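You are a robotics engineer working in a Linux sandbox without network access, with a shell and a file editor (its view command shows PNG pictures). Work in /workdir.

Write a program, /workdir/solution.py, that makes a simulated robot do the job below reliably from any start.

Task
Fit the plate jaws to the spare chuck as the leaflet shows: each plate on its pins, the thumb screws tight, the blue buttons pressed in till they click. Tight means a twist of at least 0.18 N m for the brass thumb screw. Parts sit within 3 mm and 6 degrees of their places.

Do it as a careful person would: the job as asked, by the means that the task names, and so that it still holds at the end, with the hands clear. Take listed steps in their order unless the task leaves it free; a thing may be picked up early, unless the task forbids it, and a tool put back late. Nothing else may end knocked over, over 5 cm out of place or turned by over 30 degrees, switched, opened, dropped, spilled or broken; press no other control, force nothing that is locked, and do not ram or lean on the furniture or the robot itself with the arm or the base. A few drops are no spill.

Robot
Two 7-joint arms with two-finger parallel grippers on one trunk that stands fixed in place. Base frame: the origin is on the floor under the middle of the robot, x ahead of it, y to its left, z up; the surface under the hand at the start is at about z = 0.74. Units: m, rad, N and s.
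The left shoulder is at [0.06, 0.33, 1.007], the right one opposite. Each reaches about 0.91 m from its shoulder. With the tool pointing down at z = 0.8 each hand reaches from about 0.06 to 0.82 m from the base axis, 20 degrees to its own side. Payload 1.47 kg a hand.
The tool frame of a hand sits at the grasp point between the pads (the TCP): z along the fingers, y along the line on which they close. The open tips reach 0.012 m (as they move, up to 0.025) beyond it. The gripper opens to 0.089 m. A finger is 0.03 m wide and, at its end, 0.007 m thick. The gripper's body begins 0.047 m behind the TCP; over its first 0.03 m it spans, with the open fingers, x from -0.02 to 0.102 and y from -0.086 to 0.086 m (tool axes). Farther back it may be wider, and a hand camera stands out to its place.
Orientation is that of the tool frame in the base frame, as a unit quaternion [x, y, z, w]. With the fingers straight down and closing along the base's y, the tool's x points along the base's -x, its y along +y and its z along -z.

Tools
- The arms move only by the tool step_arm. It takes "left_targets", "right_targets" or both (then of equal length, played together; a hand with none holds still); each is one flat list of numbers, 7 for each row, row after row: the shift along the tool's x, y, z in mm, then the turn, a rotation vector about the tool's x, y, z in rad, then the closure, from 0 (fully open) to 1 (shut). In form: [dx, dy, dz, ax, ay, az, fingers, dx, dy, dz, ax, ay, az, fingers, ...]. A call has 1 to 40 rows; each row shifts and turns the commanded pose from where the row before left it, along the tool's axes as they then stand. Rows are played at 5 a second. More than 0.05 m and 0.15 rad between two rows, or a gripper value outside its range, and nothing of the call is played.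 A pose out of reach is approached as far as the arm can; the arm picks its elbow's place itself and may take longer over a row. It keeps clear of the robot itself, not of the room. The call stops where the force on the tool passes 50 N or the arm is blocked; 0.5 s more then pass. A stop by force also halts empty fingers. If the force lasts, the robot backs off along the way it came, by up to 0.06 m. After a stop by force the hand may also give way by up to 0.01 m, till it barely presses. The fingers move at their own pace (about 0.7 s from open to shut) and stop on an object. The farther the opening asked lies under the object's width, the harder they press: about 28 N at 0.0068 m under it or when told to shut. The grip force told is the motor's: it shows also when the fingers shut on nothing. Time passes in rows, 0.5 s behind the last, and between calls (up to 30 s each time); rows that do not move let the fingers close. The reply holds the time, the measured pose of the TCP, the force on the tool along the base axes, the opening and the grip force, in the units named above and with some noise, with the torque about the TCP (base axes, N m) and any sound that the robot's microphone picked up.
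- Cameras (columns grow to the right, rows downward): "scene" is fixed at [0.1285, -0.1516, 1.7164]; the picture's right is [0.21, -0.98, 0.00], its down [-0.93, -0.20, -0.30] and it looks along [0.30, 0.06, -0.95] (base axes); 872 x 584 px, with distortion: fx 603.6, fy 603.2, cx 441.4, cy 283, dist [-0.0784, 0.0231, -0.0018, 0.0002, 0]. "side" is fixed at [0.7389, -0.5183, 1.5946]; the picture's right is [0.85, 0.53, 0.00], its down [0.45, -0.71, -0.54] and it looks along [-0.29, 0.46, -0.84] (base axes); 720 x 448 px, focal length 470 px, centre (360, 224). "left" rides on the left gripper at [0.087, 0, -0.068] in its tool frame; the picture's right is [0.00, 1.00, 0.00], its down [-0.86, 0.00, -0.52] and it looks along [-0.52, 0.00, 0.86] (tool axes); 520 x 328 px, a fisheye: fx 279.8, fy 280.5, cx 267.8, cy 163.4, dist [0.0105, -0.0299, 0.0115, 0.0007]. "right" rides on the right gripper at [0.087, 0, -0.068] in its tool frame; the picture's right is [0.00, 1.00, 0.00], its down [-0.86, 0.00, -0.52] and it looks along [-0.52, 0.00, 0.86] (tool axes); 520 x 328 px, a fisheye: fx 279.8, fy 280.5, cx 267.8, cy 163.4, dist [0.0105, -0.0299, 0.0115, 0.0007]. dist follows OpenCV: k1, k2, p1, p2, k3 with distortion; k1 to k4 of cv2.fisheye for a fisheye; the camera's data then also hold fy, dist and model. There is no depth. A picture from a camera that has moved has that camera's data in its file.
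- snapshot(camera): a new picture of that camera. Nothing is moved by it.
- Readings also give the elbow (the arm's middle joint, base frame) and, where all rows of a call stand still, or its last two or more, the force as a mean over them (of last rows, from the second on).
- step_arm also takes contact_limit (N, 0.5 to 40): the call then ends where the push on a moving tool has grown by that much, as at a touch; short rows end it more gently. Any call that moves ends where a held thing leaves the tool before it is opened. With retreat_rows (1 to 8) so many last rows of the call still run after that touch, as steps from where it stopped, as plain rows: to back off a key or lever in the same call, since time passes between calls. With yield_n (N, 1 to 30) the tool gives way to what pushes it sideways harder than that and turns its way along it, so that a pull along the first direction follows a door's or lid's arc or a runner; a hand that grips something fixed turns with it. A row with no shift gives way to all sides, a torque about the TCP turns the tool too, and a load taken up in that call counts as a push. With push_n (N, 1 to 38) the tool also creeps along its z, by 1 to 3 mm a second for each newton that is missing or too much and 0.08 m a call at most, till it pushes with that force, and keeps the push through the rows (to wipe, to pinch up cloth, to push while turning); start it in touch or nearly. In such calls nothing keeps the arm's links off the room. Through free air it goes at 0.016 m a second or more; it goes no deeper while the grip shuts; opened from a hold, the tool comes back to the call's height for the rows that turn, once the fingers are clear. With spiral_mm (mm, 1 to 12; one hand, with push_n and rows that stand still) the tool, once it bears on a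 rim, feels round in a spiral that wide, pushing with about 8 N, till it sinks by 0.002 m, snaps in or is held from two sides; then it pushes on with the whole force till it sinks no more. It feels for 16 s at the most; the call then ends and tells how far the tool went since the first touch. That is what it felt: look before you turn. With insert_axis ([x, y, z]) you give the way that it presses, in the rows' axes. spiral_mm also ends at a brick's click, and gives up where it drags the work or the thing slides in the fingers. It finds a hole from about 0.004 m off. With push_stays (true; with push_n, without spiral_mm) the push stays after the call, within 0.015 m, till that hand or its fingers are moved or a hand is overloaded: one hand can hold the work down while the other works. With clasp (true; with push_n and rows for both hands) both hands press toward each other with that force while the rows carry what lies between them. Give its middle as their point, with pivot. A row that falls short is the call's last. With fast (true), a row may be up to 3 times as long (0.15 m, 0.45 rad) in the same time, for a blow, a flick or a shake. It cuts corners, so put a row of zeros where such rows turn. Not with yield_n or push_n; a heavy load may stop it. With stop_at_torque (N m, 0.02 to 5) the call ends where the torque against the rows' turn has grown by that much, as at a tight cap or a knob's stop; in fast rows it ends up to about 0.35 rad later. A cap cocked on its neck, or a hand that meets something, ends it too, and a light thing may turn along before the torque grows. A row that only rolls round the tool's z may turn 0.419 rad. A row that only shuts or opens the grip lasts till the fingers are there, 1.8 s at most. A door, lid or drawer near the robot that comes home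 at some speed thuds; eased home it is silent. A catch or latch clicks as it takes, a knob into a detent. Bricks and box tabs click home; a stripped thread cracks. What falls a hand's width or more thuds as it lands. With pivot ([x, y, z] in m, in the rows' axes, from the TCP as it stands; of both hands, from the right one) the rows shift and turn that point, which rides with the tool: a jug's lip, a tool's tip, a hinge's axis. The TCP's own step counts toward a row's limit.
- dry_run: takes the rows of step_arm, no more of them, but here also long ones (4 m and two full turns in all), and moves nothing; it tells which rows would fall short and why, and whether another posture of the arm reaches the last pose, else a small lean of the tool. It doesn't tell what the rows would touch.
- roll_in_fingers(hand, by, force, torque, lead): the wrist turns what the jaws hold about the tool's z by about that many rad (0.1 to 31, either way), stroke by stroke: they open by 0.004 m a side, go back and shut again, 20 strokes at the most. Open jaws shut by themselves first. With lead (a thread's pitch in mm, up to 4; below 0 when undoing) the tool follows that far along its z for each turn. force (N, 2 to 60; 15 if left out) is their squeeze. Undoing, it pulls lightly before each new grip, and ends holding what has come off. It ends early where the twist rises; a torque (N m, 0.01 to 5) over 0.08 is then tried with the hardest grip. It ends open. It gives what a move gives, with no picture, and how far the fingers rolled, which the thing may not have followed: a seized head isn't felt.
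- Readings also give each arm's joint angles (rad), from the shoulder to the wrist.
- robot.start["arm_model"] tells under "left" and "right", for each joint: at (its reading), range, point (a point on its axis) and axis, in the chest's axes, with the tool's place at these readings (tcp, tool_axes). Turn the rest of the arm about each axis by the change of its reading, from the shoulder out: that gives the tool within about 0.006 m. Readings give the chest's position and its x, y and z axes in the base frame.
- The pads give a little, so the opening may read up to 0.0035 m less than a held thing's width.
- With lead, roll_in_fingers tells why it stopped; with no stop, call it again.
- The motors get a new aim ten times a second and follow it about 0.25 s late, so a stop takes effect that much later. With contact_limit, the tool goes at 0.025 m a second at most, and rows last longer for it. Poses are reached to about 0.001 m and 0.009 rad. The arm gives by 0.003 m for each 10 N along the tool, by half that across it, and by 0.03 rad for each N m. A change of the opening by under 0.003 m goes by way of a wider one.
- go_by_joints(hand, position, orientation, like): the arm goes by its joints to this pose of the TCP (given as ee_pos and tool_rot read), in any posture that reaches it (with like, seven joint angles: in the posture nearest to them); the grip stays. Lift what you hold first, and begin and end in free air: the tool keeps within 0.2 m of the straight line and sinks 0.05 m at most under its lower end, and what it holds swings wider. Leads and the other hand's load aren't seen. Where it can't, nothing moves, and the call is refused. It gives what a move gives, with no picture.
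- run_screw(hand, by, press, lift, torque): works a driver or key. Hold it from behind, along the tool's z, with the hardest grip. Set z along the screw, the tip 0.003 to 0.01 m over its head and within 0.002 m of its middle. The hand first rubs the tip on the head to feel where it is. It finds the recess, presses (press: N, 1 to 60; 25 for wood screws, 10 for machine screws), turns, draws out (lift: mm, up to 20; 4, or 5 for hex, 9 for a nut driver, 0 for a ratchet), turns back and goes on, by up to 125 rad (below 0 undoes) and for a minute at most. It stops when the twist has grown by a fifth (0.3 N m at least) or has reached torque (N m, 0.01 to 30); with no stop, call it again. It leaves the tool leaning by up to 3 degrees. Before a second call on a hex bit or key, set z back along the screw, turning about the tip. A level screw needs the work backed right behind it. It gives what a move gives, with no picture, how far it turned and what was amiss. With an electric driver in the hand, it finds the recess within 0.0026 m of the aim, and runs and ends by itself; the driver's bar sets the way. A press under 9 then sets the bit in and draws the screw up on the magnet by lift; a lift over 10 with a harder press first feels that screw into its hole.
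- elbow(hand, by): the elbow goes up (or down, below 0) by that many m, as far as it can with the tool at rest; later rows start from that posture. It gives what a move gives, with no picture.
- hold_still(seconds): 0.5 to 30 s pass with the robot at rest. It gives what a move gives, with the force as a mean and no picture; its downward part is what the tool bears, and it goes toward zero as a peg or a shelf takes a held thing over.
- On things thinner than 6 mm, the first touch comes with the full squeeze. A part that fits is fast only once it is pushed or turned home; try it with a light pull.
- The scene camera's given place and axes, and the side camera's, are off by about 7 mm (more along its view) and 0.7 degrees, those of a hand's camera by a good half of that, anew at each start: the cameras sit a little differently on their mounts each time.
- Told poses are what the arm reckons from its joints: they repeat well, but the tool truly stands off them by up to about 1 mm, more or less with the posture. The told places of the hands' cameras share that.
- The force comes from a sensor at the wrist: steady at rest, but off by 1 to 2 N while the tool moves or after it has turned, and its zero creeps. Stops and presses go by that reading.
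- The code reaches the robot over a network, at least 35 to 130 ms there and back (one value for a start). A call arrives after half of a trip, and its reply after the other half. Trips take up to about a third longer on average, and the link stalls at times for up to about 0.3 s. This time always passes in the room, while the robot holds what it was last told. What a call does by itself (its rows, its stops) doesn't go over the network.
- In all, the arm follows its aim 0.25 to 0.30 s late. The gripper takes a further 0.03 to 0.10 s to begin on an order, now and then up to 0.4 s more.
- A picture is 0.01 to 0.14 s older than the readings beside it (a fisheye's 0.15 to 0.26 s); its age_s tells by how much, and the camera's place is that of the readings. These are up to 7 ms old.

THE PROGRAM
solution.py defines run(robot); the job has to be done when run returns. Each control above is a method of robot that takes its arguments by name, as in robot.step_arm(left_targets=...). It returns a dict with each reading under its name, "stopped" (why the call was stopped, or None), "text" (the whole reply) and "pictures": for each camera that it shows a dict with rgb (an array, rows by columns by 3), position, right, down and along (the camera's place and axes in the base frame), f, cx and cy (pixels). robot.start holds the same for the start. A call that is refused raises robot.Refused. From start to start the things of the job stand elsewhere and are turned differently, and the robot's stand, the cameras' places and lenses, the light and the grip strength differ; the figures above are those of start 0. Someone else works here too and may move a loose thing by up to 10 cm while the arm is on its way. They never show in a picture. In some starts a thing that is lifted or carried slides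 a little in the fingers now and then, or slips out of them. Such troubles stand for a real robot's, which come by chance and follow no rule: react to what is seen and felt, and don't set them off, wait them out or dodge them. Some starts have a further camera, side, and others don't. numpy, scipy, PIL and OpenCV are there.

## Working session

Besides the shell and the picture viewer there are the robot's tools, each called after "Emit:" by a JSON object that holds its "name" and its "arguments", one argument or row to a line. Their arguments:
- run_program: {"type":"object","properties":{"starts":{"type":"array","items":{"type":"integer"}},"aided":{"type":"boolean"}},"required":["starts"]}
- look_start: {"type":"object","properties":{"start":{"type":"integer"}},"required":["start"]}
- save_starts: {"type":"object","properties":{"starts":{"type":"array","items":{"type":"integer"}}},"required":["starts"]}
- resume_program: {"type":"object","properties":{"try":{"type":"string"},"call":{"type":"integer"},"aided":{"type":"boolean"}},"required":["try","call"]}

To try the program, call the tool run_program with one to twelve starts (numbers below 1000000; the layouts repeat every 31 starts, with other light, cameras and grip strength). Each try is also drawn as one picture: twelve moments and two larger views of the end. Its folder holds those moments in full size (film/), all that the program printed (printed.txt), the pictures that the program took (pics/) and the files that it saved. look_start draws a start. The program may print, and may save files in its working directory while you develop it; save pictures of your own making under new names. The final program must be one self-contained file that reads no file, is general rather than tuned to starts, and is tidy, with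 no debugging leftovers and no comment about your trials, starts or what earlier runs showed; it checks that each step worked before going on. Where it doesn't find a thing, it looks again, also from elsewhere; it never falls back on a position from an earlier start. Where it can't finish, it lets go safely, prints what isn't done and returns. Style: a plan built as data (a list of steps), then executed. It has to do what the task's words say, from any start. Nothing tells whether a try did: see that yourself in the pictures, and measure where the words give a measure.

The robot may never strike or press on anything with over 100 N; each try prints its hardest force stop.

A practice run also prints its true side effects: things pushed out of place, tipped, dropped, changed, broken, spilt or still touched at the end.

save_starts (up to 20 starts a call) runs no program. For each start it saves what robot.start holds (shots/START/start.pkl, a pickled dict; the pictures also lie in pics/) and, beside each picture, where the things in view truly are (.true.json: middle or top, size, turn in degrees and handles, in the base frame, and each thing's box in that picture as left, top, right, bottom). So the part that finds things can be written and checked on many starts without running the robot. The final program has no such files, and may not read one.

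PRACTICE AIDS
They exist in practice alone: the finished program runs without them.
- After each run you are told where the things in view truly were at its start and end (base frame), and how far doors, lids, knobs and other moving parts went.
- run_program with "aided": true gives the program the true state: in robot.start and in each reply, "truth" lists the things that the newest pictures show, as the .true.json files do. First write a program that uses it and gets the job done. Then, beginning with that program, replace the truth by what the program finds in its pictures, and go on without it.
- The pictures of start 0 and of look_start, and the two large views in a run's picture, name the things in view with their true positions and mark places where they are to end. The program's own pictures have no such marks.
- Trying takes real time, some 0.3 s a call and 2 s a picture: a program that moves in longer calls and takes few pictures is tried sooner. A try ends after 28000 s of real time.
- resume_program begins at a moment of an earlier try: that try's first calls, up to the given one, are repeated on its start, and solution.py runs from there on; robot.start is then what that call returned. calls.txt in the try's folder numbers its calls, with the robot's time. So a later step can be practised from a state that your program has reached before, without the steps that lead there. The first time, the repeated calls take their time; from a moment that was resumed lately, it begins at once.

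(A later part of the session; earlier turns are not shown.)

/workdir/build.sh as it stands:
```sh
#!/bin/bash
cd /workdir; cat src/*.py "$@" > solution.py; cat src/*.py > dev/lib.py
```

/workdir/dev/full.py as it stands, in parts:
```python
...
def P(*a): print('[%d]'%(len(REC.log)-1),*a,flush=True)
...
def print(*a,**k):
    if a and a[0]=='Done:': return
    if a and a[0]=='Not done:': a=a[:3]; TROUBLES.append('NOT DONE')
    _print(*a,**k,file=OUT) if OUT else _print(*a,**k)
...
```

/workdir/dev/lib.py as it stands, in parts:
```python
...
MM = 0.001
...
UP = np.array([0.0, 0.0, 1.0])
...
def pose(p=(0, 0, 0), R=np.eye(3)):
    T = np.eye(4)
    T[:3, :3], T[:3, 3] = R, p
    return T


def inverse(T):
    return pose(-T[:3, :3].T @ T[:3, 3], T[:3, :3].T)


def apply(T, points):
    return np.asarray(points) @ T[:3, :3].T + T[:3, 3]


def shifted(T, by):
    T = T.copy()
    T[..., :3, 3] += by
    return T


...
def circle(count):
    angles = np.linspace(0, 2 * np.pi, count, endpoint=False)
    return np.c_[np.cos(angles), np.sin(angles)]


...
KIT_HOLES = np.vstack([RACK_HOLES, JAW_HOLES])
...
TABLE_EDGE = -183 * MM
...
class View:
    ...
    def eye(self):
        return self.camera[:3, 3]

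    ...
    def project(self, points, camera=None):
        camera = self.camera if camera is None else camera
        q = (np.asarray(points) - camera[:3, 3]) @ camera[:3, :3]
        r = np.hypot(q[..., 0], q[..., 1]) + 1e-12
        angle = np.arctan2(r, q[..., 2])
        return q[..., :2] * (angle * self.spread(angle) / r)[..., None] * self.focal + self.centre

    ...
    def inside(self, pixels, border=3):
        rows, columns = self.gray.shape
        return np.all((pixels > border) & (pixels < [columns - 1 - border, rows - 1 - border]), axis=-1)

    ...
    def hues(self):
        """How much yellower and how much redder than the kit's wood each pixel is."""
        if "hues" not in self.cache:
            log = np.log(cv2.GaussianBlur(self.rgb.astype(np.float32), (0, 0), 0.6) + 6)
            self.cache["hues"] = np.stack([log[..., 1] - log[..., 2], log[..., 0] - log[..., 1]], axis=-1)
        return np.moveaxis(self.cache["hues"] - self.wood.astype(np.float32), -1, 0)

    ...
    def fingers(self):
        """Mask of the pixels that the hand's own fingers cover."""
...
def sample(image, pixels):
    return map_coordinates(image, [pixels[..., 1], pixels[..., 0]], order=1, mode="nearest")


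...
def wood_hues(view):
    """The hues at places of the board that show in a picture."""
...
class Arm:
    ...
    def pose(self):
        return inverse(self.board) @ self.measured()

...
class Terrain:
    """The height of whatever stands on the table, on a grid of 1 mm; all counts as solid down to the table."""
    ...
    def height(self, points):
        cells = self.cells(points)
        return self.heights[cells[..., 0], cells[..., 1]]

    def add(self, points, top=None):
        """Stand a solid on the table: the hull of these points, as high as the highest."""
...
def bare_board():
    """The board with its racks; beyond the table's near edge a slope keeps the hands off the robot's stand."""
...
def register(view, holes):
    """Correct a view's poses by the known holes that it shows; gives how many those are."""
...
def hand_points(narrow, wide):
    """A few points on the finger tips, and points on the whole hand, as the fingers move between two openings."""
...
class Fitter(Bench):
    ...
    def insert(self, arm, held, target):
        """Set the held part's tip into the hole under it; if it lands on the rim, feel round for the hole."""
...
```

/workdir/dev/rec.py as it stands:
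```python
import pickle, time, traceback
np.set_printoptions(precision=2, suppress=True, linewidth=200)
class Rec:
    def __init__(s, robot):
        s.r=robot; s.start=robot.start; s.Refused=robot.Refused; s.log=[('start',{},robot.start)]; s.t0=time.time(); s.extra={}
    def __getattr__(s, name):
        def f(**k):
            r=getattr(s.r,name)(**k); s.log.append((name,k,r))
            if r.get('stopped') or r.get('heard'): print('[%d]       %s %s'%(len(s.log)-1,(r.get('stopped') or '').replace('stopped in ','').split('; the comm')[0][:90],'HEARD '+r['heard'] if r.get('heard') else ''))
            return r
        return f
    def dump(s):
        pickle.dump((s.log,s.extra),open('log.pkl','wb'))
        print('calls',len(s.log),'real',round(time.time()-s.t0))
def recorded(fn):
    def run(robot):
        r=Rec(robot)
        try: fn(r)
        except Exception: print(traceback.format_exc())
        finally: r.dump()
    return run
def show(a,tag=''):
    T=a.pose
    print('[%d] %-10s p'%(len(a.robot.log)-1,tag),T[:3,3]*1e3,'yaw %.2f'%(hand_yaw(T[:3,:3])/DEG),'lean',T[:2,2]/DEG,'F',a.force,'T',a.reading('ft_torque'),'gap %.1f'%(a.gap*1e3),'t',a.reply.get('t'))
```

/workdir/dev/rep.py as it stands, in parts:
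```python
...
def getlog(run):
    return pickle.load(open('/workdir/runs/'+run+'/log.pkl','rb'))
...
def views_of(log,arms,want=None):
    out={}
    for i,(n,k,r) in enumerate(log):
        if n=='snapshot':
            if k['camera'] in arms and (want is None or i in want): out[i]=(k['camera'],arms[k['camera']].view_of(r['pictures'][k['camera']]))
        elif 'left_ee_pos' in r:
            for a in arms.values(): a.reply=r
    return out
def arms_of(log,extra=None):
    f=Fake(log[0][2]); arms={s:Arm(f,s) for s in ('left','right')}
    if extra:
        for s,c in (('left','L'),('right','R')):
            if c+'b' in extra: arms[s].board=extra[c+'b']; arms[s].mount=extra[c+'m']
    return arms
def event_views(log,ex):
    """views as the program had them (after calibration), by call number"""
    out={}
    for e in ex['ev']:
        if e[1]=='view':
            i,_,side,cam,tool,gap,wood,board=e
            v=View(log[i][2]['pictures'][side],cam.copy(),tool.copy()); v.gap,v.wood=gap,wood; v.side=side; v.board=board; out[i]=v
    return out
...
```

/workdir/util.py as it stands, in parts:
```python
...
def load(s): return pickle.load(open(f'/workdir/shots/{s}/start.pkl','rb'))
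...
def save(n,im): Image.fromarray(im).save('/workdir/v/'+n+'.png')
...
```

```bash
cd /workdir; cat dev/t40.py; echo ------; cat dev/t44.py; echo ------; cat dev/rep.py; echo ------; cat dev/chan.py; ls runs | tail -40; ls dev
```

```text
import sys; sys.path.insert(0,'dev')
from rep import *
def state(run,call,seated):
    log,ex=getlog(run); f=bench_of(log,ex); f.ground.lift(bare_board().heights)
    st=[e for e in ex['ev'] if e[1]=='stock' and e[0]<=call][-1]
    f.parts=[Part(SCREW if n.startswith('th') else BUTTON,c,a) for n,c,a in st[2]]; f.plates=list(st[3]); f.seated=set(seated)
    return f
if __name__=='__main__':
  for run,call,seated,off,tilt in (('036_start15',139,['right'],-20,20),('036_start28',139,['right','left'],30,40)):
    f=state(run,call,seated)
    print([ (middle_of(p)*1e3).round() for p in f.plates])
    f.plates=[p for p in f.plates if middle_of(p)[1]>0.135]
    for side in (1,-1):
        grip=plate_grip(off*MM,tilt*DEG,side); terrain=f.terrain()
        T=shifted(PLATE_RESTS@grip,4*MM*UP)
        print(side,terrain.clearance(T,plate_load(grip))*1e3,terrain.clearance(T,hand_points(PLATE_WIDTH,PLATE_OPENING)[1])*1e3,[int(f.left.can_work_at(r@grip,terrain)) for r in PLATE_RESTS])
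------
"""plan-only rehearsal of the parts' moves from a logged survey"""
import sys,os,time; sys.path.insert(0,'dev')
from t40 import *
import lib
from multiprocessing import Pool
def md(m):
    return '%s%s l%d %s r%.0f yaw %d tilt %d'%(m.part.kind.name[:2],(m.part.centre*1e3).round().astype(int),m.part.lean/DEG,m.arm.side[0],m.risk,hand_yaw(m.grip)/DEG,np.arcsin(m.grip[2,0])/DEG)
def old(self,T,terrain):
    twist = wrap(hand_yaw(T) - self.bearing(T[:3, 3]))
    if abs(twist) > 2.7 or not (self.reaches(T) and self.reaches(shifted(T, 70 * MM * UP))): return False
    forearm = np.linspace(*self.chain.forward(self.posture(T))[1][3:5], 6)
    ball = unit(np.array([[0, 0, -1], *np.c_[circle(8), -np.ones(8)], *np.c_[circle(8), np.zeros(8)]])) * 58 * MM
    return (np.linalg.norm(forearm - self.chain.points[0] * [1, -1, 1], axis=1).min() > SHOULDER_BERTH and terrain.room(apply(inverse(self.board), forearm)[:, None] + ball).min() > 5 * MM)
def go(run):
    log,ex=getlog(run); st=[e for e in ex['ev'] if e[1]=='stock']
    first=next((e for e in st if len(e[2])==12),st[0])
    f=state(run,first[0],[]); out=[]
    def set_aside(m):
        out.append(md(m)); f.forget(m.part); r=m.rest
        f.parts.insert(0,Part(r.kind,r.at(0.4*(r.kind.tip-r.kind.shoulder)) if r.lean<0.7 else r.centre,r.axis))
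    def carry(m):
        if m.risk>8.5: out.append('!'+md(m))
        f.forget(m.part)
    f.set_aside,f.carry,f.search=set_aside,carry,lambda *a:None
    f.make_ready(); f.seated=set(JAWS); f.plates=[]; out.append('||')
    for s in [Socket(j,0) for j in JAWS]+[Socket(j,i) for j in ("far","right","left","near") for i in (3,4)]:
        try: f.bring(f.fitted(s,SET_IN if not s.index else BUTTON_IN)); f.depths[s]=SCREWED_HOME if not s.index else BUTTON_IN
        except Trouble as e: out.append('FAIL '+str(e))
    return run,out
if __name__=='__main__':
    runs=sys.argv[1:]
    new=dict(Pool(2).map(go,runs)); Arm.can_work_at=old; was=dict(Pool(2).map(go,runs))
    for r in runs:
        print(r,len(was[r]),'->',len(new[r]))
        for x in was[r]:
            if x not in new[r]: print('    was',x)
        for x in new[r]:
            if x not in was[r] or 'FAIL' in x: print('    now',x)
------
import sys,glob; sys.path[:0]=['dev','.']
from lib import *
from util import *
np.set_printoptions(precision=2, suppress=True, linewidth=200)
def getlog(run):
    return pickle.load(open('/workdir/runs/'+run+'/log.pkl','rb'))
class Fake:
    def __init__(s,start): s.start=start
def views_of(log,arms,want=None):
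    out={}
    for i,(n,k,r) in enumerate(log):
        if n=='snapshot':
            if k['camera'] in arms and (want is None or i in want): out[i]=(k['camera'],arms[k['camera']].view_of(r['pictures'][k['camera']]))
        elif 'left_ee_pos' in r:
            for a in arms.values(): a.reply=r
    return out
def arms_of(log,extra=None):
    f=Fake(log[0][2]); arms={s:Arm(f,s) for s in ('left','right')}
    if extra:
        for s,c in (('left','L'),('right','R')):
            if c+'b' in extra: arms[s].board=extra[c+'b']; arms[s].mount=extra[c+'m']
    return arms
def event_views(log,ex):
    """views as the program had them (after calibration), by call number"""
    out={}
    for e in ex['ev']:
        if e[1]=='view':
            i,_,side,cam,tool,gap,wood,board=e
            v=View(log[i][2]['pictures'][side],cam.copy(),tool.copy()); v.gap,v.wood=gap,wood; v.side=side; v.board=board; out[i]=v
    return out
def bench_of(log,ex):
    f=Fitter(Fake(log[0][2]))
    for a in f.arms:
        c=a.side[0].upper()
        if c+'b' in ex: a.board,a.mount=ex[c+'b'],ex[c+'m']
    if 'ground' in ex: g=ex['ground']; f.ground=Terrain((g/1e3 if g.dtype==np.uint8 else g).astype(np.float32))
    return f
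------
import sys,os; sys.path.insert(0,'dev')
from rep import *
for run in sorted(os.listdir('runs')):
    if run<'037': continue
    try: log,ex=getlog(run)
    except Exception: continue
    G=ex['ground'].astype(np.float32); G=Terrain(G/1e3 if ex['ground'].dtype==np.uint8 else G)
    for i,(n,k,r) in enumerate(log):
        if n=='step_arm' and k.get('contact_limit')==5:
            side='left' if 'left_targets' in k else 'right'; B=ex[side[0].upper()+'b']
            T=inverse(B)@pose(r[side+'_ee_pos'],Rotation.from_quat(r[side+'_tool_rot']).as_matrix())
            if T[1,3]<-0.285 and T[2,3]<0.045:
                R=finger_rings(r[side+'_finger_gap']); P=apply(T,np.concatenate([R,R*[1,-1,1]],axis=1))
                tip=P[0]; lo=tip[:,1].argmin(); hi=tip[:,1].argmax()
                ys=np.arange(-0.282,-0.4,-0.001); h=G.height(np.c_[np.full(len(ys),tip[lo,0]),ys]); e=ys[(h>0.015).argmax()] if h.max()>0.015 else 0
                w=P[2][P[2][:,1].argmin()]; w2=P[3][P[3][:,1].argmin()]
                print(run,'L%d'%(int(run.split('start')[1])%31),i,'STOP' if r['stopped'] else 'ok  ','yaw %4.0f tilt %3.0f'%(hand_yaw(T)/DEG,np.arcsin(T[2,0])/DEG),'shirt side',(tip[lo]*1e3).round(1),'14up',(w[1:]*1e3).round(1),'34up',(w2[1:]*1e3).round(1),'board side',(tip[hi,1:]*1e3).round(1),'model edge %.0f'%(e*1e3))
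035_start14
035_start36
035_start42
035_start5
036_start11
036_start14
036_start15
036_start28
036_start30
036_start5
037_start0
037_start19
037_start20
037_start21
037_start27
037_start8
038_start31
038_start37
038_start40
038_start41
038_start50
038_start57
039_start37
039_start44
039_start47
039_start56
039_start60
039_start69
040_start32
040_start33
040_start34
040_start43
040_start47
040_start66
041_start48
041_start49
041_start53
041_start54
041_start55
041_start78
ba.py
base.py
brief.sh
cache
calls.py
cam.py
chan.py
conf.py
conf2.py
data.py
draw.py
e1.py
e10.py
e11.py
e2.py
e3.py
e4.py
e5.py
e6.py
e7.py
e8.py
e9.py
ed.py
fits.py
fix0.npy
fix0L.npy
full.py
heard.py
inhand.py
ins.py
joints.py
kin.py
lib.py
mkstate.py
pics.py
planeview.py
plates.py
rec.py
rep.py
sec.sh
src_v1
src_v2
src_v3
src_v4
src_v5
src_v6
state.py
t1.py
t10.py
t11.py
t12.py
t13.py
t14.py
t15.py
t16.py
t17.py
t18.py
t19.py
t2.py
t20.py
t21.py
t22.py
t23.py
t24.py
t25.py
t26.py
t3.py
t30.py
t31.py
t32.py
t33.py
t4.py
t40.py
t41.py
t42.py
t43.py
t44.py
t5.py
t50.py
t6.py
t7.py
t8.py
t9.py
t9h.py
tilt.py
tq.py
track.py
x1.py
x2.py
x3.py
x4.py
x5.py
xh.py
```

```bash
cd /workdir; cat > dev/t51.py <<'E'
"""cloth model variants against the recorded channel descents"""
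import sys,os; sys.path.insert(0,'dev')
from rep import *
from multiprocessing import Pool
def solids(views):
    terrain=bare_board()
    step, masks = 3, []
    xs, ys = (corner + np.arange(0, size, step) * MM for corner, size in zip(Terrain.CORNER, Terrain.SHAPE))
    grid = np.stack(np.meshgrid(xs, ys, indexing="ij"), axis=-1)
    beside = (terrain.height(grid) == 0) & (grid[..., 0] > TABLE_EDGE) & (np.abs(grid[..., 1]) > 0.27)
    for view in views:
        yellow, red = view.hues()
        masks.append(((np.abs(red + 0.12) > 0.3) | (yellow < -0.6)).astype(np.float32))
    out=[]
    for z in np.arange(4, 41, 6) * MM:
        points, seen, plain = np.c_[grid[beside], np.full(beside.sum(), z)], 0, 0
        for view, mask in zip(views, masks):
            pixels = view.project(points)
            shown = view.inside(pixels) & (sample(view.fingers(), pixels) == 0)
            shown &= np.linalg.norm(points[:, :2] - view.eye[:2], axis=1) < view.eye[2]
            seen, plain = seen + shown, plain + shown * (1 - sample(mask, pixels))
        solid = np.zeros(beside.shape, np.uint8)
        solid[beside] = (seen > 0) & (plain < 0.5 + 0.1 * seen)
        out.append((z,solid))
    return grid,out
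def get(run):
    fn='dev/cache/cloth_%s.pkl'%run
    if os.path.exists(fn): return pickle.load(open(fn,'rb'))
    log,ex=getlog(run); st=[e for e in ex['ev'] if e[1]=='stock'][0]
    V=[v for i,v in event_views(log,ex).items() if i<=st[0]][-15:]
    grid,out=solids(V); des=[]
    for i,(n,k,r) in enumerate(log):
        if n=='step_arm' and k.get('contact_limit')==5:
            side='left' if 'left_targets' in k else 'right'; B=ex[side[0].upper()+'b']
            T=inverse(B)@pose(r[side+'_ee_pos'],Rotation.from_quat(r[side+'_tool_rot']).as_matrix())
            if T[1,3]<-0.285 and T[2,3]<0.045: des.append((i,bool(r['stopped']),T,r[side+'_finger_gap']))
    res=(grid,out,des,len(V)); pickle.dump(res,open(fn,'wb')); return res
def model(grid,out,kernel,shape):
    t=Terrain()
    for z,solid in out:
        s=cv2.erode(solid,kernel)
        for outline in cv2.findContours(s, cv2.RETR_EXTERNAL, cv2.CHAIN_APPROX_SIMPLE)[0]:
            corners = grid[outline[:, 0, 1], outline[:, 0, 0]]
            t.add(shape(corners), max(z, 20 * MM) + 2 * MM)
    return t
SQ=np.array([[1,1],[1,-1],[-1,-1],[-1,1.]])
VAR={'old':(cv2.getStructuringElement(cv2.MORPH_ELLIPSE,(9,9)),lambda c:(c[:,None]+circle(8)*6*MM).reshape(-1,2)),
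     'sq':(cv2.getStructuringElement(cv2.MORPH_ELLIPSE,(9,9)),lambda c:(c[:,None]+SQ*6*MM).reshape(-1,2)),
     'rect':(cv2.getStructuringElement(cv2.MORPH_ELLIPSE,(9,9)),lambda c:(cv2.boxPoints(cv2.minAreaRect((c*1e3).astype(np.float32)))[:,None]*MM+SQ*6*MM).reshape(-1,2))}
if __name__=='__main__':
    runs=[r for r in sorted(os.listdir('runs')) if r>='037' and os.path.exists('runs/%s/log.pkl'%r)]
    res=dict(zip(runs,Pool(2).map(get,runs)))
    for run,(grid,out,des,n) in res.items():
        if not des: continue
        M={k:model(grid,out,*v) for k,v in VAR.items()}
        for i,stop,T,gap in des:
            gap=round(gap,3); P=apply(shifted(T,-2*MM*UP*stop),hand_points(gap,gap)[1]); P=P[P[:,2]<0.045]
            s=''
            for k,t in M.items():
                xs,ys=np.nonzero(t.heights); c=np.c_[xs,ys]*MM+Terrain.CORNER; h=t.heights[xs,ys]
                near=np.linalg.norm(c-T[:2,3],axis=1)<0.07; c,h=c[near],h[near]
                d=min((np.linalg.norm(c[h>p[2]]-p[:2],axis=1).min() for p in P if (h>p[2]).any()),default=1)
                s+=' %s %4.1f'%(k,d*1e3)
            print(run,i,'STOP' if stop else 'ok  ',(T[:3,3]*1e3).round(),s)
E
./build.sh dev/rec.py dev/full.py; time python dev/t51.py
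```

```text
037_start0 37 ok   [ -88. -296.   32.]  old 1000.0 sq 1000.0 rect 1000.0
037_start0 65 ok   [  48. -296.   29.]  old 1000.0 sq 1000.0 rect 1000.0
037_start19 37 ok   [ -11. -296.   33.]  old 1000.0 sq 1000.0 rect 1000.0
037_start19 105 ok   [  43. -290.   42.]  old 1000.0 sq 1000.0 rect 1000.0
037_start20 68 ok   [   5. -296.   30.]  old 1000.0 sq 1000.0 rect 1000.0
037_start21 37 ok   [  59. -291.   43.]  old 1000.0 sq 1000.0 rect 1000.0
037_start27 87 ok   [-122. -300.   29.]  old 1000.0 sq 1000.0 rect 1000.0
037_start8 42 ok   [ -33. -296.   27.]  old 1000.0 sq 1000.0 rect 1000.0
037_start8 529 ok   [  43. -299.   29.]  old 1000.0 sq 1000.0 rect 1000.0
038_start31 37 ok   [ -89. -296.   32.]  old 1000.0 sq 1000.0 rect 1000.0
038_start31 76 ok   [  48. -291.   42.]  old 1000.0 sq 1000.0 rect 1000.0
038_start31 694 ok   [ -11. -298.   28.]  old 1000.0 sq 1000.0 rect 1000.0
038_start37 45 ok   [  53. -287.   42.]  old 1000.0 sq 1000.0 rect 1000.0
038_start41 39 ok   [-146. -314.   31.]  old 1000.0 sq 1000.0 rect 1000.0
038_start41 537 ok   [ -26. -288.   41.]  old 1000.0 sq 1000.0 rect 1000.0
038_start50 37 ok   [ -12. -292.   33.]  old 1000.0 sq 1000.0 rect 1000.0
038_start50 118 ok   [  44. -288.   42.]  old 1000.0 sq 1000.0 rect 1000.0
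038_start50 650 ok   [-117. -300.   36.]  old 1000.0 sq 1000.0 rect 1000.0
038_start57 39 ok   [  19. -295.   34.]  old 1000.0 sq 1000.0 rect 1000.0
038_start57 496 ok   [-111. -301.   36.]  old 1000.0 sq 1000.0 rect 1000.0
039_start37 45 ok   [  54. -286.   43.]  old 1000.0 sq 1000.0 rect 1000.0
039_start44 42 ok   [  74. -300.   28.]  old 1000.0 sq 1000.0 rect 33.9
039_start47 611 ok   [  15. -296.   30.]  old 1000.0 sq 1000.0 rect 1000.0
039_start56 37 ok   [-102. -300.   31.]  old 1000.0 sq 1000.0 rect 1000.0
039_start60 37 ok   [  55. -297.   30.]  old 1000.0 sq 1000.0 rect 1000.0
039_start60 67 ok   [ -90. -298.   29.]  old 1000.0 sq 1000.0 rect 1000.0
039_start69 37 ok   [ -35. -296.   30.]  old 1000.0 sq 1000.0 rect 1000.0
039_start69 216 ok   [ -92. -287.   45.]  old 1000.0 sq 1000.0 rect 1000.0
040_start32 37 ok   [  12. -300.   27.]  old 1000.0 sq 1000.0 rect 1000.0
040_start32 478 ok   [-104. -301.   35.]  old 1000.0 sq 1000.0 rect 1000.0
040_start43 514 ok   [ -38. -287.   39.]  old 1000.0 sq 1000.0 rect 1000.0
040_start43 529 ok   [  21. -286.   39.]  old 1000.0 sq 1000.0 rect 1000.0
040_start47 568 ok   [  14. -297.   28.]  old 1000.0 sq 1000.0 rect 1000.0
041_start48 58 STOP [  55. -300.   38.]  old 1000.0 sq 1000.0 rect 1000.0
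041_start48 71 STOP [  55. -300.   38.]  old 1000.0 sq 1000.0 rect 1000.0
041_start48 85 STOP [  56. -301.   40.]  old 1000.0 sq 1000.0 rect 1000.0
041_start48 96 STOP [  56. -299.   37.]  old 1000.0 sq 1000.0 rect 1000.0
041_start48 106 STOP [  55. -298.   37.]  old 1000.0 sq 1000.0 rect 1000.0
041_start48 117 STOP [  55. -300.   38.]  old 1000.0 sq 1000.0 rect 1000.0
041_start49 37 STOP [  32. -298.   36.]  old 1000.0 sq 1000.0 rect 1000.0
041_start49 48 ok   [  32. -298.   29.]  old 1000.0 sq 1000.0 rect 1000.0
041_start49 79 ok   [-104. -299.   29.]  old 1000.0 sq 1000.0 rect 1000.0
041_start54 480 ok   [  83. -299.   29.]  old 1000.0 sq 1000.0 rect 37.2
041_start78 50 ok   [  15. -298.   28.]  old 1000.0 sq 1000.0 rect 1000.0
real	0m24.893s
user	0m44.025s
sys	0m1.686s
```

```bash
cd /workdir; cat dev/rec.py; cat dev/full.py; cat src/b_view.py | sed -n 1,120p
```

```text
import pickle, time, traceback
np.set_printoptions(precision=2, suppress=True, linewidth=200)
class Rec:
    def __init__(s, robot):
        s.r=robot; s.start=robot.start; s.Refused=robot.Refused; s.log=[('start',{},robot.start)]; s.t0=time.time(); s.extra={}
    def __getattr__(s, name):
        def f(**k):
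            r=getattr(s.r,name)(**k); s.log.append((name,k,r))
            if r.get('stopped') or r.get('heard'): print('[%d]       %s %s'%(len(s.log)-1,(r.get('stopped') or '').replace('stopped in ','').split('; the comm')[0][:90],'HEARD '+r['heard'] if r.get('heard') else ''))
            return r
        return f
    def dump(s):
        pickle.dump((s.log,s.extra),open('log.pkl','wb'))
        print('calls',len(s.log),'real',round(time.time()-s.t0))
def recorded(fn):
    def run(robot):
        r=Rec(robot)
        try: fn(r)
        except Exception: print(traceback.format_exc())
        finally: r.dump()
    return run
def show(a,tag=''):
    T=a.pose
    print('[%d] %-10s p'%(len(a.robot.log)-1,tag),T[:3,3]*1e3,'yaw %.2f'%(hand_yaw(T[:3,:3])/DEG),'lean',T[:2,2]/DEG,'F',a.force,'T',a.reading('ft_torque'),'gap %.1f'%(a.gap*1e3),'t',a.reply.get('t'))


# ---- development logging
import functools
REC=None
def P(*a): print('[%d]'%(len(REC.log)-1),*a,flush=True)
def pd(p): return '%s%s lean %d h %d'%(p.kind.name[:2],(p.centre*1e3).round(1),p.lean/DEG,np.arctan2(p.axis[1],p.axis[0])/DEG)
def md(m):
    hold=m.part.moved(inverse(m.grip))
    return '%s | %s w%.0f risk %.1f bend %d x %.0f d %.1f yaw %d tilt %d roll %d -> %s'%(pd(m.part),m.arm.side,m.width*1e3,m.risk,round(np.arctan2(hold.axis[0],hold.axis[2])/DEG),hold.centre[0]*1e3,(tip_reach(m.width)-hold.centre[2])*1e3,hand_yaw(m.grip)/DEG,np.arcsin(m.grip[2,0])/DEG,np.arcsin(m.grip[2,1])/DEG,pd(m.target))
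def patch(cls,name):
    def deco(f):
        old=getattr(cls,name); setattr(cls,name,lambda *a,**k:f(old,*a,**k))
    return deco
def note(kind,*a): REC.extra.setdefault('ev',[]).append((len(REC.log)-1,kind,*a))
def pp(p): return (p.kind.name,p.centre.copy(),p.axis.copy())
@patch(Arm,'look')
def _(old,arm):
    v=old(arm); note('view',arm.side,v.camera.copy(),v.tool.copy(),v.gap,v.wood.copy(),arm.board.copy()); return v
@patch(Arm,'feel')
def _(old,arm,goal,force,*a):
    d=old(arm,goal,force,*a); P('    feel %.0fN left %.1f F'%(force,d*1e3),arm.force,'gap %.1f'%(arm.gap*1e3)); return d
@patch(Fitter,'carry')
def _(old,f,m):
    P('  carry',md(m),'t',m.arm.reply['t']); note('carry',pp(m.part),m.grip,m.width,pp(m.target),m.arm.side); return old(f,m)
@patch(Fitter,'grasp')
def _(old,f,arm,*a):
    try: return old(f,arm,*a)
    finally: P('    grasp gap %.1f force %.1f stray %.1f'%(arm.gap*1e3,arm.reading('gripper_force'),arm.stray))
@patch(Arm,'raise_elbow')
def _(old,arm):
    q,t,T=arm.stray,arm.reply['t'],arm.pose; old(arm)
    if q>0.35: P('      elbow %s %.1f -> %.1f  %.1fs moved %.1f'%(arm.side,q,arm.stray,arm.reply['t']-t,np.linalg.norm(arm.pose[:3,3]-T[:3,3])*1e3))
@patch(Bench,'straighten')
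def _(old,f,arm):
    q,t=arm.stray,arm.reply['t']; old(f,arm); P('      straighten %s %.1f -> %.1f  %.1fs'%(arm.side,q,arm.stray,arm.reply['t']-t))
@patch(Bench,'locate_chuck')
def _(old,f,view,*a,**k):
    c=f.chuck; old(f,view,*a,**k); note('chuck',f.chuck.copy())
    P('    chuck','NOT LOCATED' if c is f.chuck else '%s yaw %.2f'%(f.chuck[:2,3]*1e3,turn_vector(f.chuck[:3,:3])[2]/DEG))
_refine=refine; LAST=[None]
def refine(views,part,held=False,**o):
    r=_refine(views,part,held,**o); LAST[0]=r; return r
_borne_out=borne_out
def borne_out(view,part,*a):
    r=_borne_out(view,part,*a); s,share=LAST[0]
    if not STOCK[0]: note('confirm',pp(part),pp(s),share)
    if not STOCK[0] and not (INSPECT[0] and r): P('    confirm',part.kind.name[:2],'ok' if r else 'NO','share %.2f'%share,'shift',(s.centre-part.centre)*1e3,'ang %.1f'%(angle_between(s.axis,part.axis)/DEG))
    return r
INSPECT=[False]
@patch(Bench,'inspect')
def _(old,f):
    INSPECT[0]=True
    try: r=old(f)
    finally: INSPECT[0]=False
    P('  inspect',r); return r
@patch(Fitter,'in_hand')
def _(old,f,view,held,*a):
    r=old(f,view,held,*a); s,share=LAST[0]; note('in_hand',pp(held),pp(r),share)
    P('    in hand share %.2f'%share,'shift',(r.centre-held.centre)*1e3,'ang %.1f'%(angle_between(r.axis,held.axis)/DEG),'tip',(r.at(r.kind.tip)-held.at(r.kind.tip))*1e3); return r
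@patch(Bench,'take_stock')
def _(old,f,views):
    before=list(f.parts); t=time.process_time(); STOCK[0]=True; old(f,views); STOCK[0]=False
    P('  stock: %d views, %d plates, %d screws, %d buttons, %.1fs'%(len(views),len(f.plates),len(f.loose(SCREW)),len(f.loose(BUTTON)),time.process_time()-t))
    for p in f.parts:
        if all(np.linalg.norm(p.centre-q.centre)>0.003 for q in before): print('        new',pd(p))
    for p in before:
        if p not in f.parts: print('        gone',pd(p))
    for p in f.plates:
        if middle_of(p)[1]<0.135 or p[2,2]<0.998: print('        plate',ppl(p))
    note('stock',[pp(p) for p in f.parts],list(f.plates))
    if 'ground' not in REC.extra: REC.extra['ground']=(f.ground.heights*1e3).astype(np.uint8) if f.ground.heights.max()<0.255 else f.ground.heights.astype(np.float16)
    for a in f.arms: REC.extra[a.side[0].upper()+'b']=a.board; REC.extra[a.side[0].upper()+'m']=a.mount
_fit_plate=fit_plate
def fit_plate(views,guess,*a,**k):
    r=_fit_plate(views,guess,*a,**k)
    if len(views)==1 and not STOCK[0]:
        note('plate',guess,r)
        if r is None: P('    plate None')
        elif not INSPECT[0] or np.linalg.norm(turn_vector((inverse(guess)@r)[:3,:3]))>0.03: d=inverse(guess)@r; P('    plate off',d[:3,3]*1e3,turn_vector(d[:3,:3])/DEG)
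    return r
STOCK=[False]
def true_plates():
    r=next((r for n,k,r in REC.log[::-1] if 'truth' in r),None)
    if r is None: return ''
    T=r['truth']; T=T['things'] if isinstance(T,dict) else T; B=REC.extra['Lb'][:3,3]
    return ' | '.join('%s t%s y%s'%(((np.array(t['centre'])-B)*1e3).round(),t.get('tilt'),t['yaw']) for t in T if 'plate' in t['name'] and (t.get('tilt') or t['centre'][1]-B[1]<0.14))
def ppl(T): return '%s tilt %.0f yaw %.0f'%((middle_of(T)*1e3).round(),np.arccos(min(T[2,2],1))/DEG,np.arctan2(T[1,0],T[0,0])/DEG)
@patch(Fitter,'take_plate')
def _(old,f,arm,plate,grip):
    P('  take plate',arm.side,ppl(plate),'offset %.0f tilt %.0f'%(grip[1,3]*1e3,np.arcsin(grip[2,0])/DEG),'yaw %.0f'%(hand_yaw(plate@grip)/DEG),'t',arm.reply['t']); r=old(f,arm,plate,grip)
    if not r: P('    FLIPPED')
    return r
for _n in ('rest_plate','turn_over','make_room','seat_plate'):
    def _mk(n):
        @patch(Fitter,n)
        def _(old,f,*a):
            P('  '+n,ppl(a[0]) if n=='make_room' else '','t %.0f'%simt())
            try: return old(f,*a)
            finally: P('    true',true_plates())
    _mk(_n)
@patch(Fitter,'drag')
def _(old,f,plate,shifts):
    P('  drag',[(s[:2]*1e3).round() for s in shifts[:3]]); return old(f,plate,shifts)
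MAX_TROUBLES,MAX_T=6,2200
class Stop(Exception): pass
TROUBLES=[]
def simt(): return next(r['t'] for n,k,r in REC.log[::-1] if 't' in r)
_attempt=attempt
def attempt(name,action,robot):
    if len(TROUBLES)>=MAX_TROUBLES or simt()>MAX_T: raise Stop()
    try: action(); P('OK' ,name,'t %.0f'%simt()); return True
    except (Trouble,robot.Refused) as e: P('TROUBLE',name+':',e,'t %.0f'%simt()); TROUBLES.append('[%d] %s: %s'%(len(REC.log)-1,name,e)); return False
_print=print
def print(*a,**k):
    if a and a[0]=='Done:': return
    if a and a[0]=='Not done:': a=a[:3]; TROUBLES.append('NOT DONE')
    _print(*a,**k,file=OUT) if OUT else _print(*a,**k)
OUT=None
_run=run
def logged(robot):
    global REC,OUT
    REC=robot; OUT=open('dev.txt','w')
    try: _run(robot); end='FINISHED'
    except Stop: end='STOPPED'
    finally: OUT.close(); OUT=None
    print(*TROUBLES,sep='\n'); print(end,'sim t',simt(),'cpu %.0f'%time.process_time())
run=recorded(logged)
# ---------------------------------------------------------------- pictures

class View:
    """A picture of a hand's fisheye camera, with the poses of the camera and of the tool."""

    def __init__(self, picture, camera, tool):
        self.rgb = np.asarray(picture["rgb"])
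        self.gray = self.rgb.astype(np.float32).mean(axis=2)
        self.focal = np.array([picture["f"], picture["fy"]])
        self.centre = np.array([picture["cx"], picture["cy"]])
        self.dist = np.asarray(picture["dist"], float)
        self.camera, self.tool = camera, tool
        self.gap, self.wood = FULL_GAP, np.zeros(2)
        self.cache = {}

    @property
    def eye(self):
        return self.camera[:3, 3]

    def spread(self, angle):
        t, k = np.minimum(angle * angle, 2.5), self.dist
        return 1 + t * (k[0] + t * (k[1] + t * (k[2] + t * k[3])))

    def project(self, points, camera=None):
        camera = self.camera if camera is None else camera
        q = (np.asarray(points) - camera[:3, 3]) @ camera[:3, :3]
        r = np.hypot(q[..., 0], q[..., 1]) + 1e-12
        angle = np.arctan2(r, q[..., 2])
        return q[..., :2] * (angle * self.spread(angle) / r)[..., None] * self.focal + self.centre

    def ray(self, pixels):
        xy = (np.asarray(pixels, float) - self.centre) / self.focal
        r = np.hypot(xy[..., 0], xy[..., 1]) + 1e-12
        angle = r
        for _ in range(6):
            angle = r / self.spread(angle)
        q = np.concatenate([xy * (np.sin(angle) / r)[..., None], np.cos(angle)[..., None]], axis=-1)
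        return q @ self.camera[:3, :3].T

    def hit(self, pixels, height):
        """Where the pixels' rays meet the level plane at this height."""
        ray = self.ray(pixels)
        return self.eye + ray * ((height - self.eye[2]) / np.minimum(ray[..., 2], -1e-3))[..., None]

    def inside(self, pixels, border=3):
        rows, columns = self.gray.shape
        return np.all((pixels > border) & (pixels < [columns - 1 - border, rows - 1 - border]), axis=-1)

    def shift(self, by):
        self.camera, self.tool = shifted(self.camera, by), shifted(self.tool, by)

    def hues(self):
        """How much yellower and how much redder than the kit's wood each pixel is."""
        if "hues" not in self.cache:
            log = np.log(cv2.GaussianBlur(self.rgb.astype(np.float32), (0, 0), 0.6) + 6)
            self.cache["hues"] = np.stack([log[..., 1] - log[..., 2], log[..., 0] - log[..., 1]], axis=-1)
        return np.moveaxis(self.cache["hues"] - self.wood.astype(np.float32), -1, 0)

    def tint(self, kind):
        """From 0 to 1: how much each pixel has the colour of this kind of part."""
        if kind not in self.cache:
            yellow, red = self.hues()
            if kind is SCREW:
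                self.cache[kind] = ramp(yellow, 0.12, 0.42) * ramp(red - 0.2 * yellow, 0.35, 0.2)
            else:
                self.cache[kind] = ramp(yellow, -0.5, -0.85) * ramp(np.abs(red - 0.7 * yellow), 0.55, 0.35)
        return self.cache[kind]

    def votes(self, kind, places):
        """From 0 to 1: how much each place shows a lone patch of this kind's colour and size."""
        pixels = self.project(places)
        size = kind.radius * self.focal[0] / np.linalg.norm(places - self.eye, axis=1)
        sums = cv2.integral(self.tint(kind))

        def box(half):
            ends = [np.clip(np.round(pixels + 0.5 + sign * half[:, None]), 0, self.gray.shape[::-1]).astype(int)
                    for sign in (-1, 1)]
            (x0, y0), (x1, y1) = ends[0].T, ends[1].T
            return np.array([sums[y1, x1] + sums[y0, x0] - sums[y0, x1] - sums[y1, x0], (x1 - x0) * (y1 - y0) + 1e-3])

        inner, outer = box(0.75 * size), box(1.8 * size) - box(1.2 * size)
        return np.clip(inner[0] / inner[1] - 1.5 * outer[0] / (outer[1] + 1), 0, 1) * self.inside(pixels)

    def fingers(self):
        """Mask of the pixels that the hand's own fingers cover."""
        if "fingers" not in self.cache:
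            mask = np.zeros(self.gray.shape, np.uint8)
            for side in (-1, 1):
                rings = finger_rings(self.gap) * [1, side, 1]
                for pair in zip(rings, rings[1:]):
                    pixels = self.project(apply(self.tool, np.vstack(pair)))
                    cv2.fillConvexPoly(mask, cv2.convexHull(np.round(pixels).astype(np.int32)), 1)
            self.cache["fingers"] = cv2.dilate(mask, np.ones((5, 5), np.uint8)).astype(np.float32)
        return self.cache["fingers"]

    def dots(self):
        """Pixels of small dark round spots."""
        if "dots" not in self.cache:
            gray = cv2.GaussianBlur(self.gray, (0, 0), 0.6)
            ground = cv2.morphologyEx(gray, cv2.MORPH_CLOSE, cv2.getStructuringElement(cv2.MORPH_ELLIPSE, (23, 23)))
            depth = (ground - gray) / (ground + 8)
            found = []
            for level in (0.5, 0.3):
                _, _, stats, centres = cv2.connectedComponentsWithStats((depth > level).astype(np.uint8))
                for (_, _, w, h, area), centre in zip(stats[1:], centres[1:]):
                    if (4 <= area <= 400 and max(w, h) <= 2.6 * min(w, h) and area >= 0.55 * w * h
                            and all(np.hypot(*(centre - other)) > 3 for other in found)):
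                        found.append(centre)
            self.cache["dots"] = np.array(found).reshape(-1, 2)
        return self.cache["dots"]

    def patches(self, kind, least=60, most=4000):
        """Pixels of the middles of the patches of so many pixels that have the colour of this kind of part."""
        _, _, stats, centres = cv2.connectedComponentsWithStats((self.tint(kind) > 0.35).astype(np.uint8))
        return centres[1:][(stats[1:, 4] >= least) & (stats[1:, 4] < most)]

    def rim(self, centre, radius, R=np.eye(3), reach=1.6 * MM):
        """Pixel of the middle of a hole's rim near this place, or None if no clean rim shows."""
        ring = circle(24)
        terms = np.c_[ring, np.ones(len(ring))]
```

```bash
cd /workdir; python - <<'E'
s=open('dev/t51.py').read()
s=s.replace("""    V=[v for i,v in event_views(log,ex).items() if i<=st[0]][-15:]
""","""    V=views_of(log[:st[0]+1],arms_of(log,ex)); V=list(V.values())[-15:]
    for side in ('left','right'):
        own=[v for s,v in V if s==side]
        for v in own: register(v,KIT_HOLES)
        w=np.median(np.hstack([wood_hues(v) for v in own]),axis=1)
        for v in own: v.wood=w
    V=[v for s,v in V]
""")
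open('dev/t51.py','w').write(s)
E
rm dev/cache/cloth_*; time python dev/t51.py
```

```text
037_start0 37 ok   [ -88. -296.   32.]  old  3.7 sq  3.7 rect  1.7
037_start0 65 ok   [  48. -296.   29.]  old  4.5 sq  4.5 rect  4.4
037_start19 37 ok   [ -11. -296.   33.]  old  4.5 sq  4.5 rect  4.5
037_start19 105 ok   [  43. -290.   42.]  old  7.6 sq  7.6 rect  7.6
037_start20 68 ok   [   5. -296.   30.]  old  4.5 sq  4.5 rect  4.5
037_start21 37 ok   [  59. -291.   43.]  old  5.0 sq  3.8 rect  0.5
037_start27 87 ok   [-122. -300.   29.]  old  5.6 sq  4.5 rect  1.4
037_start8 42 ok   [ -33. -296.   27.]  old  3.6 sq  3.5 rect  0.7
037_start8 529 ok   [  43. -299.   29.]  old  0.4 sq  0.4 rect  0.4
038_start31 37 ok   [ -89. -296.   32.]  old  3.0 sq  3.0 rect  1.0
038_start31 76 ok   [  48. -291.   42.]  old  9.3 sq  9.3 rect  9.3
038_start31 694 ok   [ -11. -298.   28.]  old  5.0 sq  5.0 rect  5.0
038_start37 45 ok   [  53. -287.   42.]  old  7.5 sq  7.5 rect  7.5
038_start41 39 ok   [-146. -314.   31.]  old 10.6 sq  7.7 rect  0.0
038_start41 537 ok   [ -26. -288.   41.]  old 15.5 sq 15.5 rect 15.5
038_start50 37 ok   [ -12. -292.   33.]  old  5.3 sq  5.3 rect  5.1
038_start50 118 ok   [  44. -288.   42.]  old  6.8 sq  6.8 rect  6.8
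038_start50 650 ok   [-117. -300.   36.]  old  7.5 sq  7.5 rect  4.5
038_start57 39 ok   [  19. -295.   34.]  old  2.1 sq  2.1 rect  2.0
038_start57 496 ok   [-111. -301.   36.]  old  7.5 sq  7.5 rect  2.5
039_start37 45 ok   [  54. -286.   43.]  old  8.3 sq  8.3 rect  8.3
039_start44 42 ok   [  74. -300.   28.]  old  4.9 sq  4.9 rect  4.9
039_start47 611 ok   [  15. -296.   30.]  old  1.4 sq  1.4 rect  0.1
039_start56 37 ok   [-102. -300.   31.]  old  6.5 sq  6.2 rect  3.5
039_start60 37 ok   [  55. -297.   30.]  old  4.6 sq  4.6 rect  4.6
039_start60 67 ok   [ -90. -298.   29.]  old  5.9 sq  5.9 rect  2.3
039_start69 37 ok   [ -35. -296.   30.]  old  2.0 sq  1.4 rect  1.0
039_start69 216 ok   [ -92. -287.   45.]  old 18.2 sq 18.2 rect 17.2
040_start32 37 ok   [  12. -300.   27.]  old  1.8 sq  1.8 rect  0.8
040_start32 478 ok   [-104. -301.   35.]  old  5.6 sq  4.6 rect  2.6
040_start43 514 ok   [ -38. -287.   39.]  old 16.6 sq 16.6 rect 16.6
040_start43 529 ok   [  21. -286.   39.]  old 17.7 sq 17.7 rect 17.7
040_start47 568 ok   [  14. -297.   28.]  old  1.5 sq  1.5 rect  0.6
041_start48 58 STOP [  55. -300.   38.]  old  7.0 sq  5.9 rect  1.2
041_start48 71 STOP [  55. -300.   38.]  old  6.6 sq  5.8 rect  0.8
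041_start48 85 STOP [  56. -301.   40.]  old  6.2 sq  5.2 rect  0.2
041_start48 96 STOP [  56. -299.   37.]  old  4.7 sq  4.7 rect  0.1
041_start48 106 STOP [  55. -298.   37.]  old  5.6 sq  5.6 rect  1.4
041_start48 117 STOP [  55. -300.   38.]  old  6.1 sq  5.3 rect  0.3
041_start49 37 STOP [  32. -298.   36.]  old  3.3 sq  3.3 rect  3.3
041_start49 48 ok   [  32. -298.   29.]  old  3.5 sq  3.5 rect  3.5
041_start49 79 ok   [-104. -299.   29.]  old  4.0 sq  4.0 rect  2.0
041_start54 480 ok   [  83. -299.   29.]  old  4.1 sq  3.0 rect  3.0
041_start78 50 ok   [  15. -298.   28.]  old  3.7 sq  3.1 rect  2.7
real	0m44.777s
user	1m11.026s
sys	0m1.154s
```

```bash
cd /workdir; cat > dev/t52.py <<'E'
import sys,os; sys.path.insert(0,'dev')
from t51 import *
tiles=[]
for run,call in (('041_start48',58),('041_start49',37)):
    log,ex=getlog(run); V=event_views(log,ex)
    ids=[i for i in V if call-3<=i<=call+12]
    print(run,ids)
    for i in ids[:4]:
        tiles.append(cv2.resize(V[i].rgb,None,fx=1.4,fy=1.4,interpolation=cv2.INTER_CUBIC))
    tiles+= [np.zeros_like(tiles[0])]*(-len(tiles)%4)
im=np.vstack([np.hstack(tiles[k:k+2]) for k in range(0,len(tiles),2)])
save('a',im)
E
python dev/t52.py; python - <<'E'
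import json,glob
for s in (17,18):
    t=json.load(open(glob.glob('/workdir/shots/%d/pics/*scene.true.json'%s)[0])); t=t['things'] if isinstance(t,dict) else t
    for x in t:
        if 'shirt' in x['name'] or 'chuck' in x['name']: print(s,x)
E
```

```text
041_start48 [55, 57, 62, 64, 66, 70]
041_start49 [36, 41, 43, 45, 47]
```

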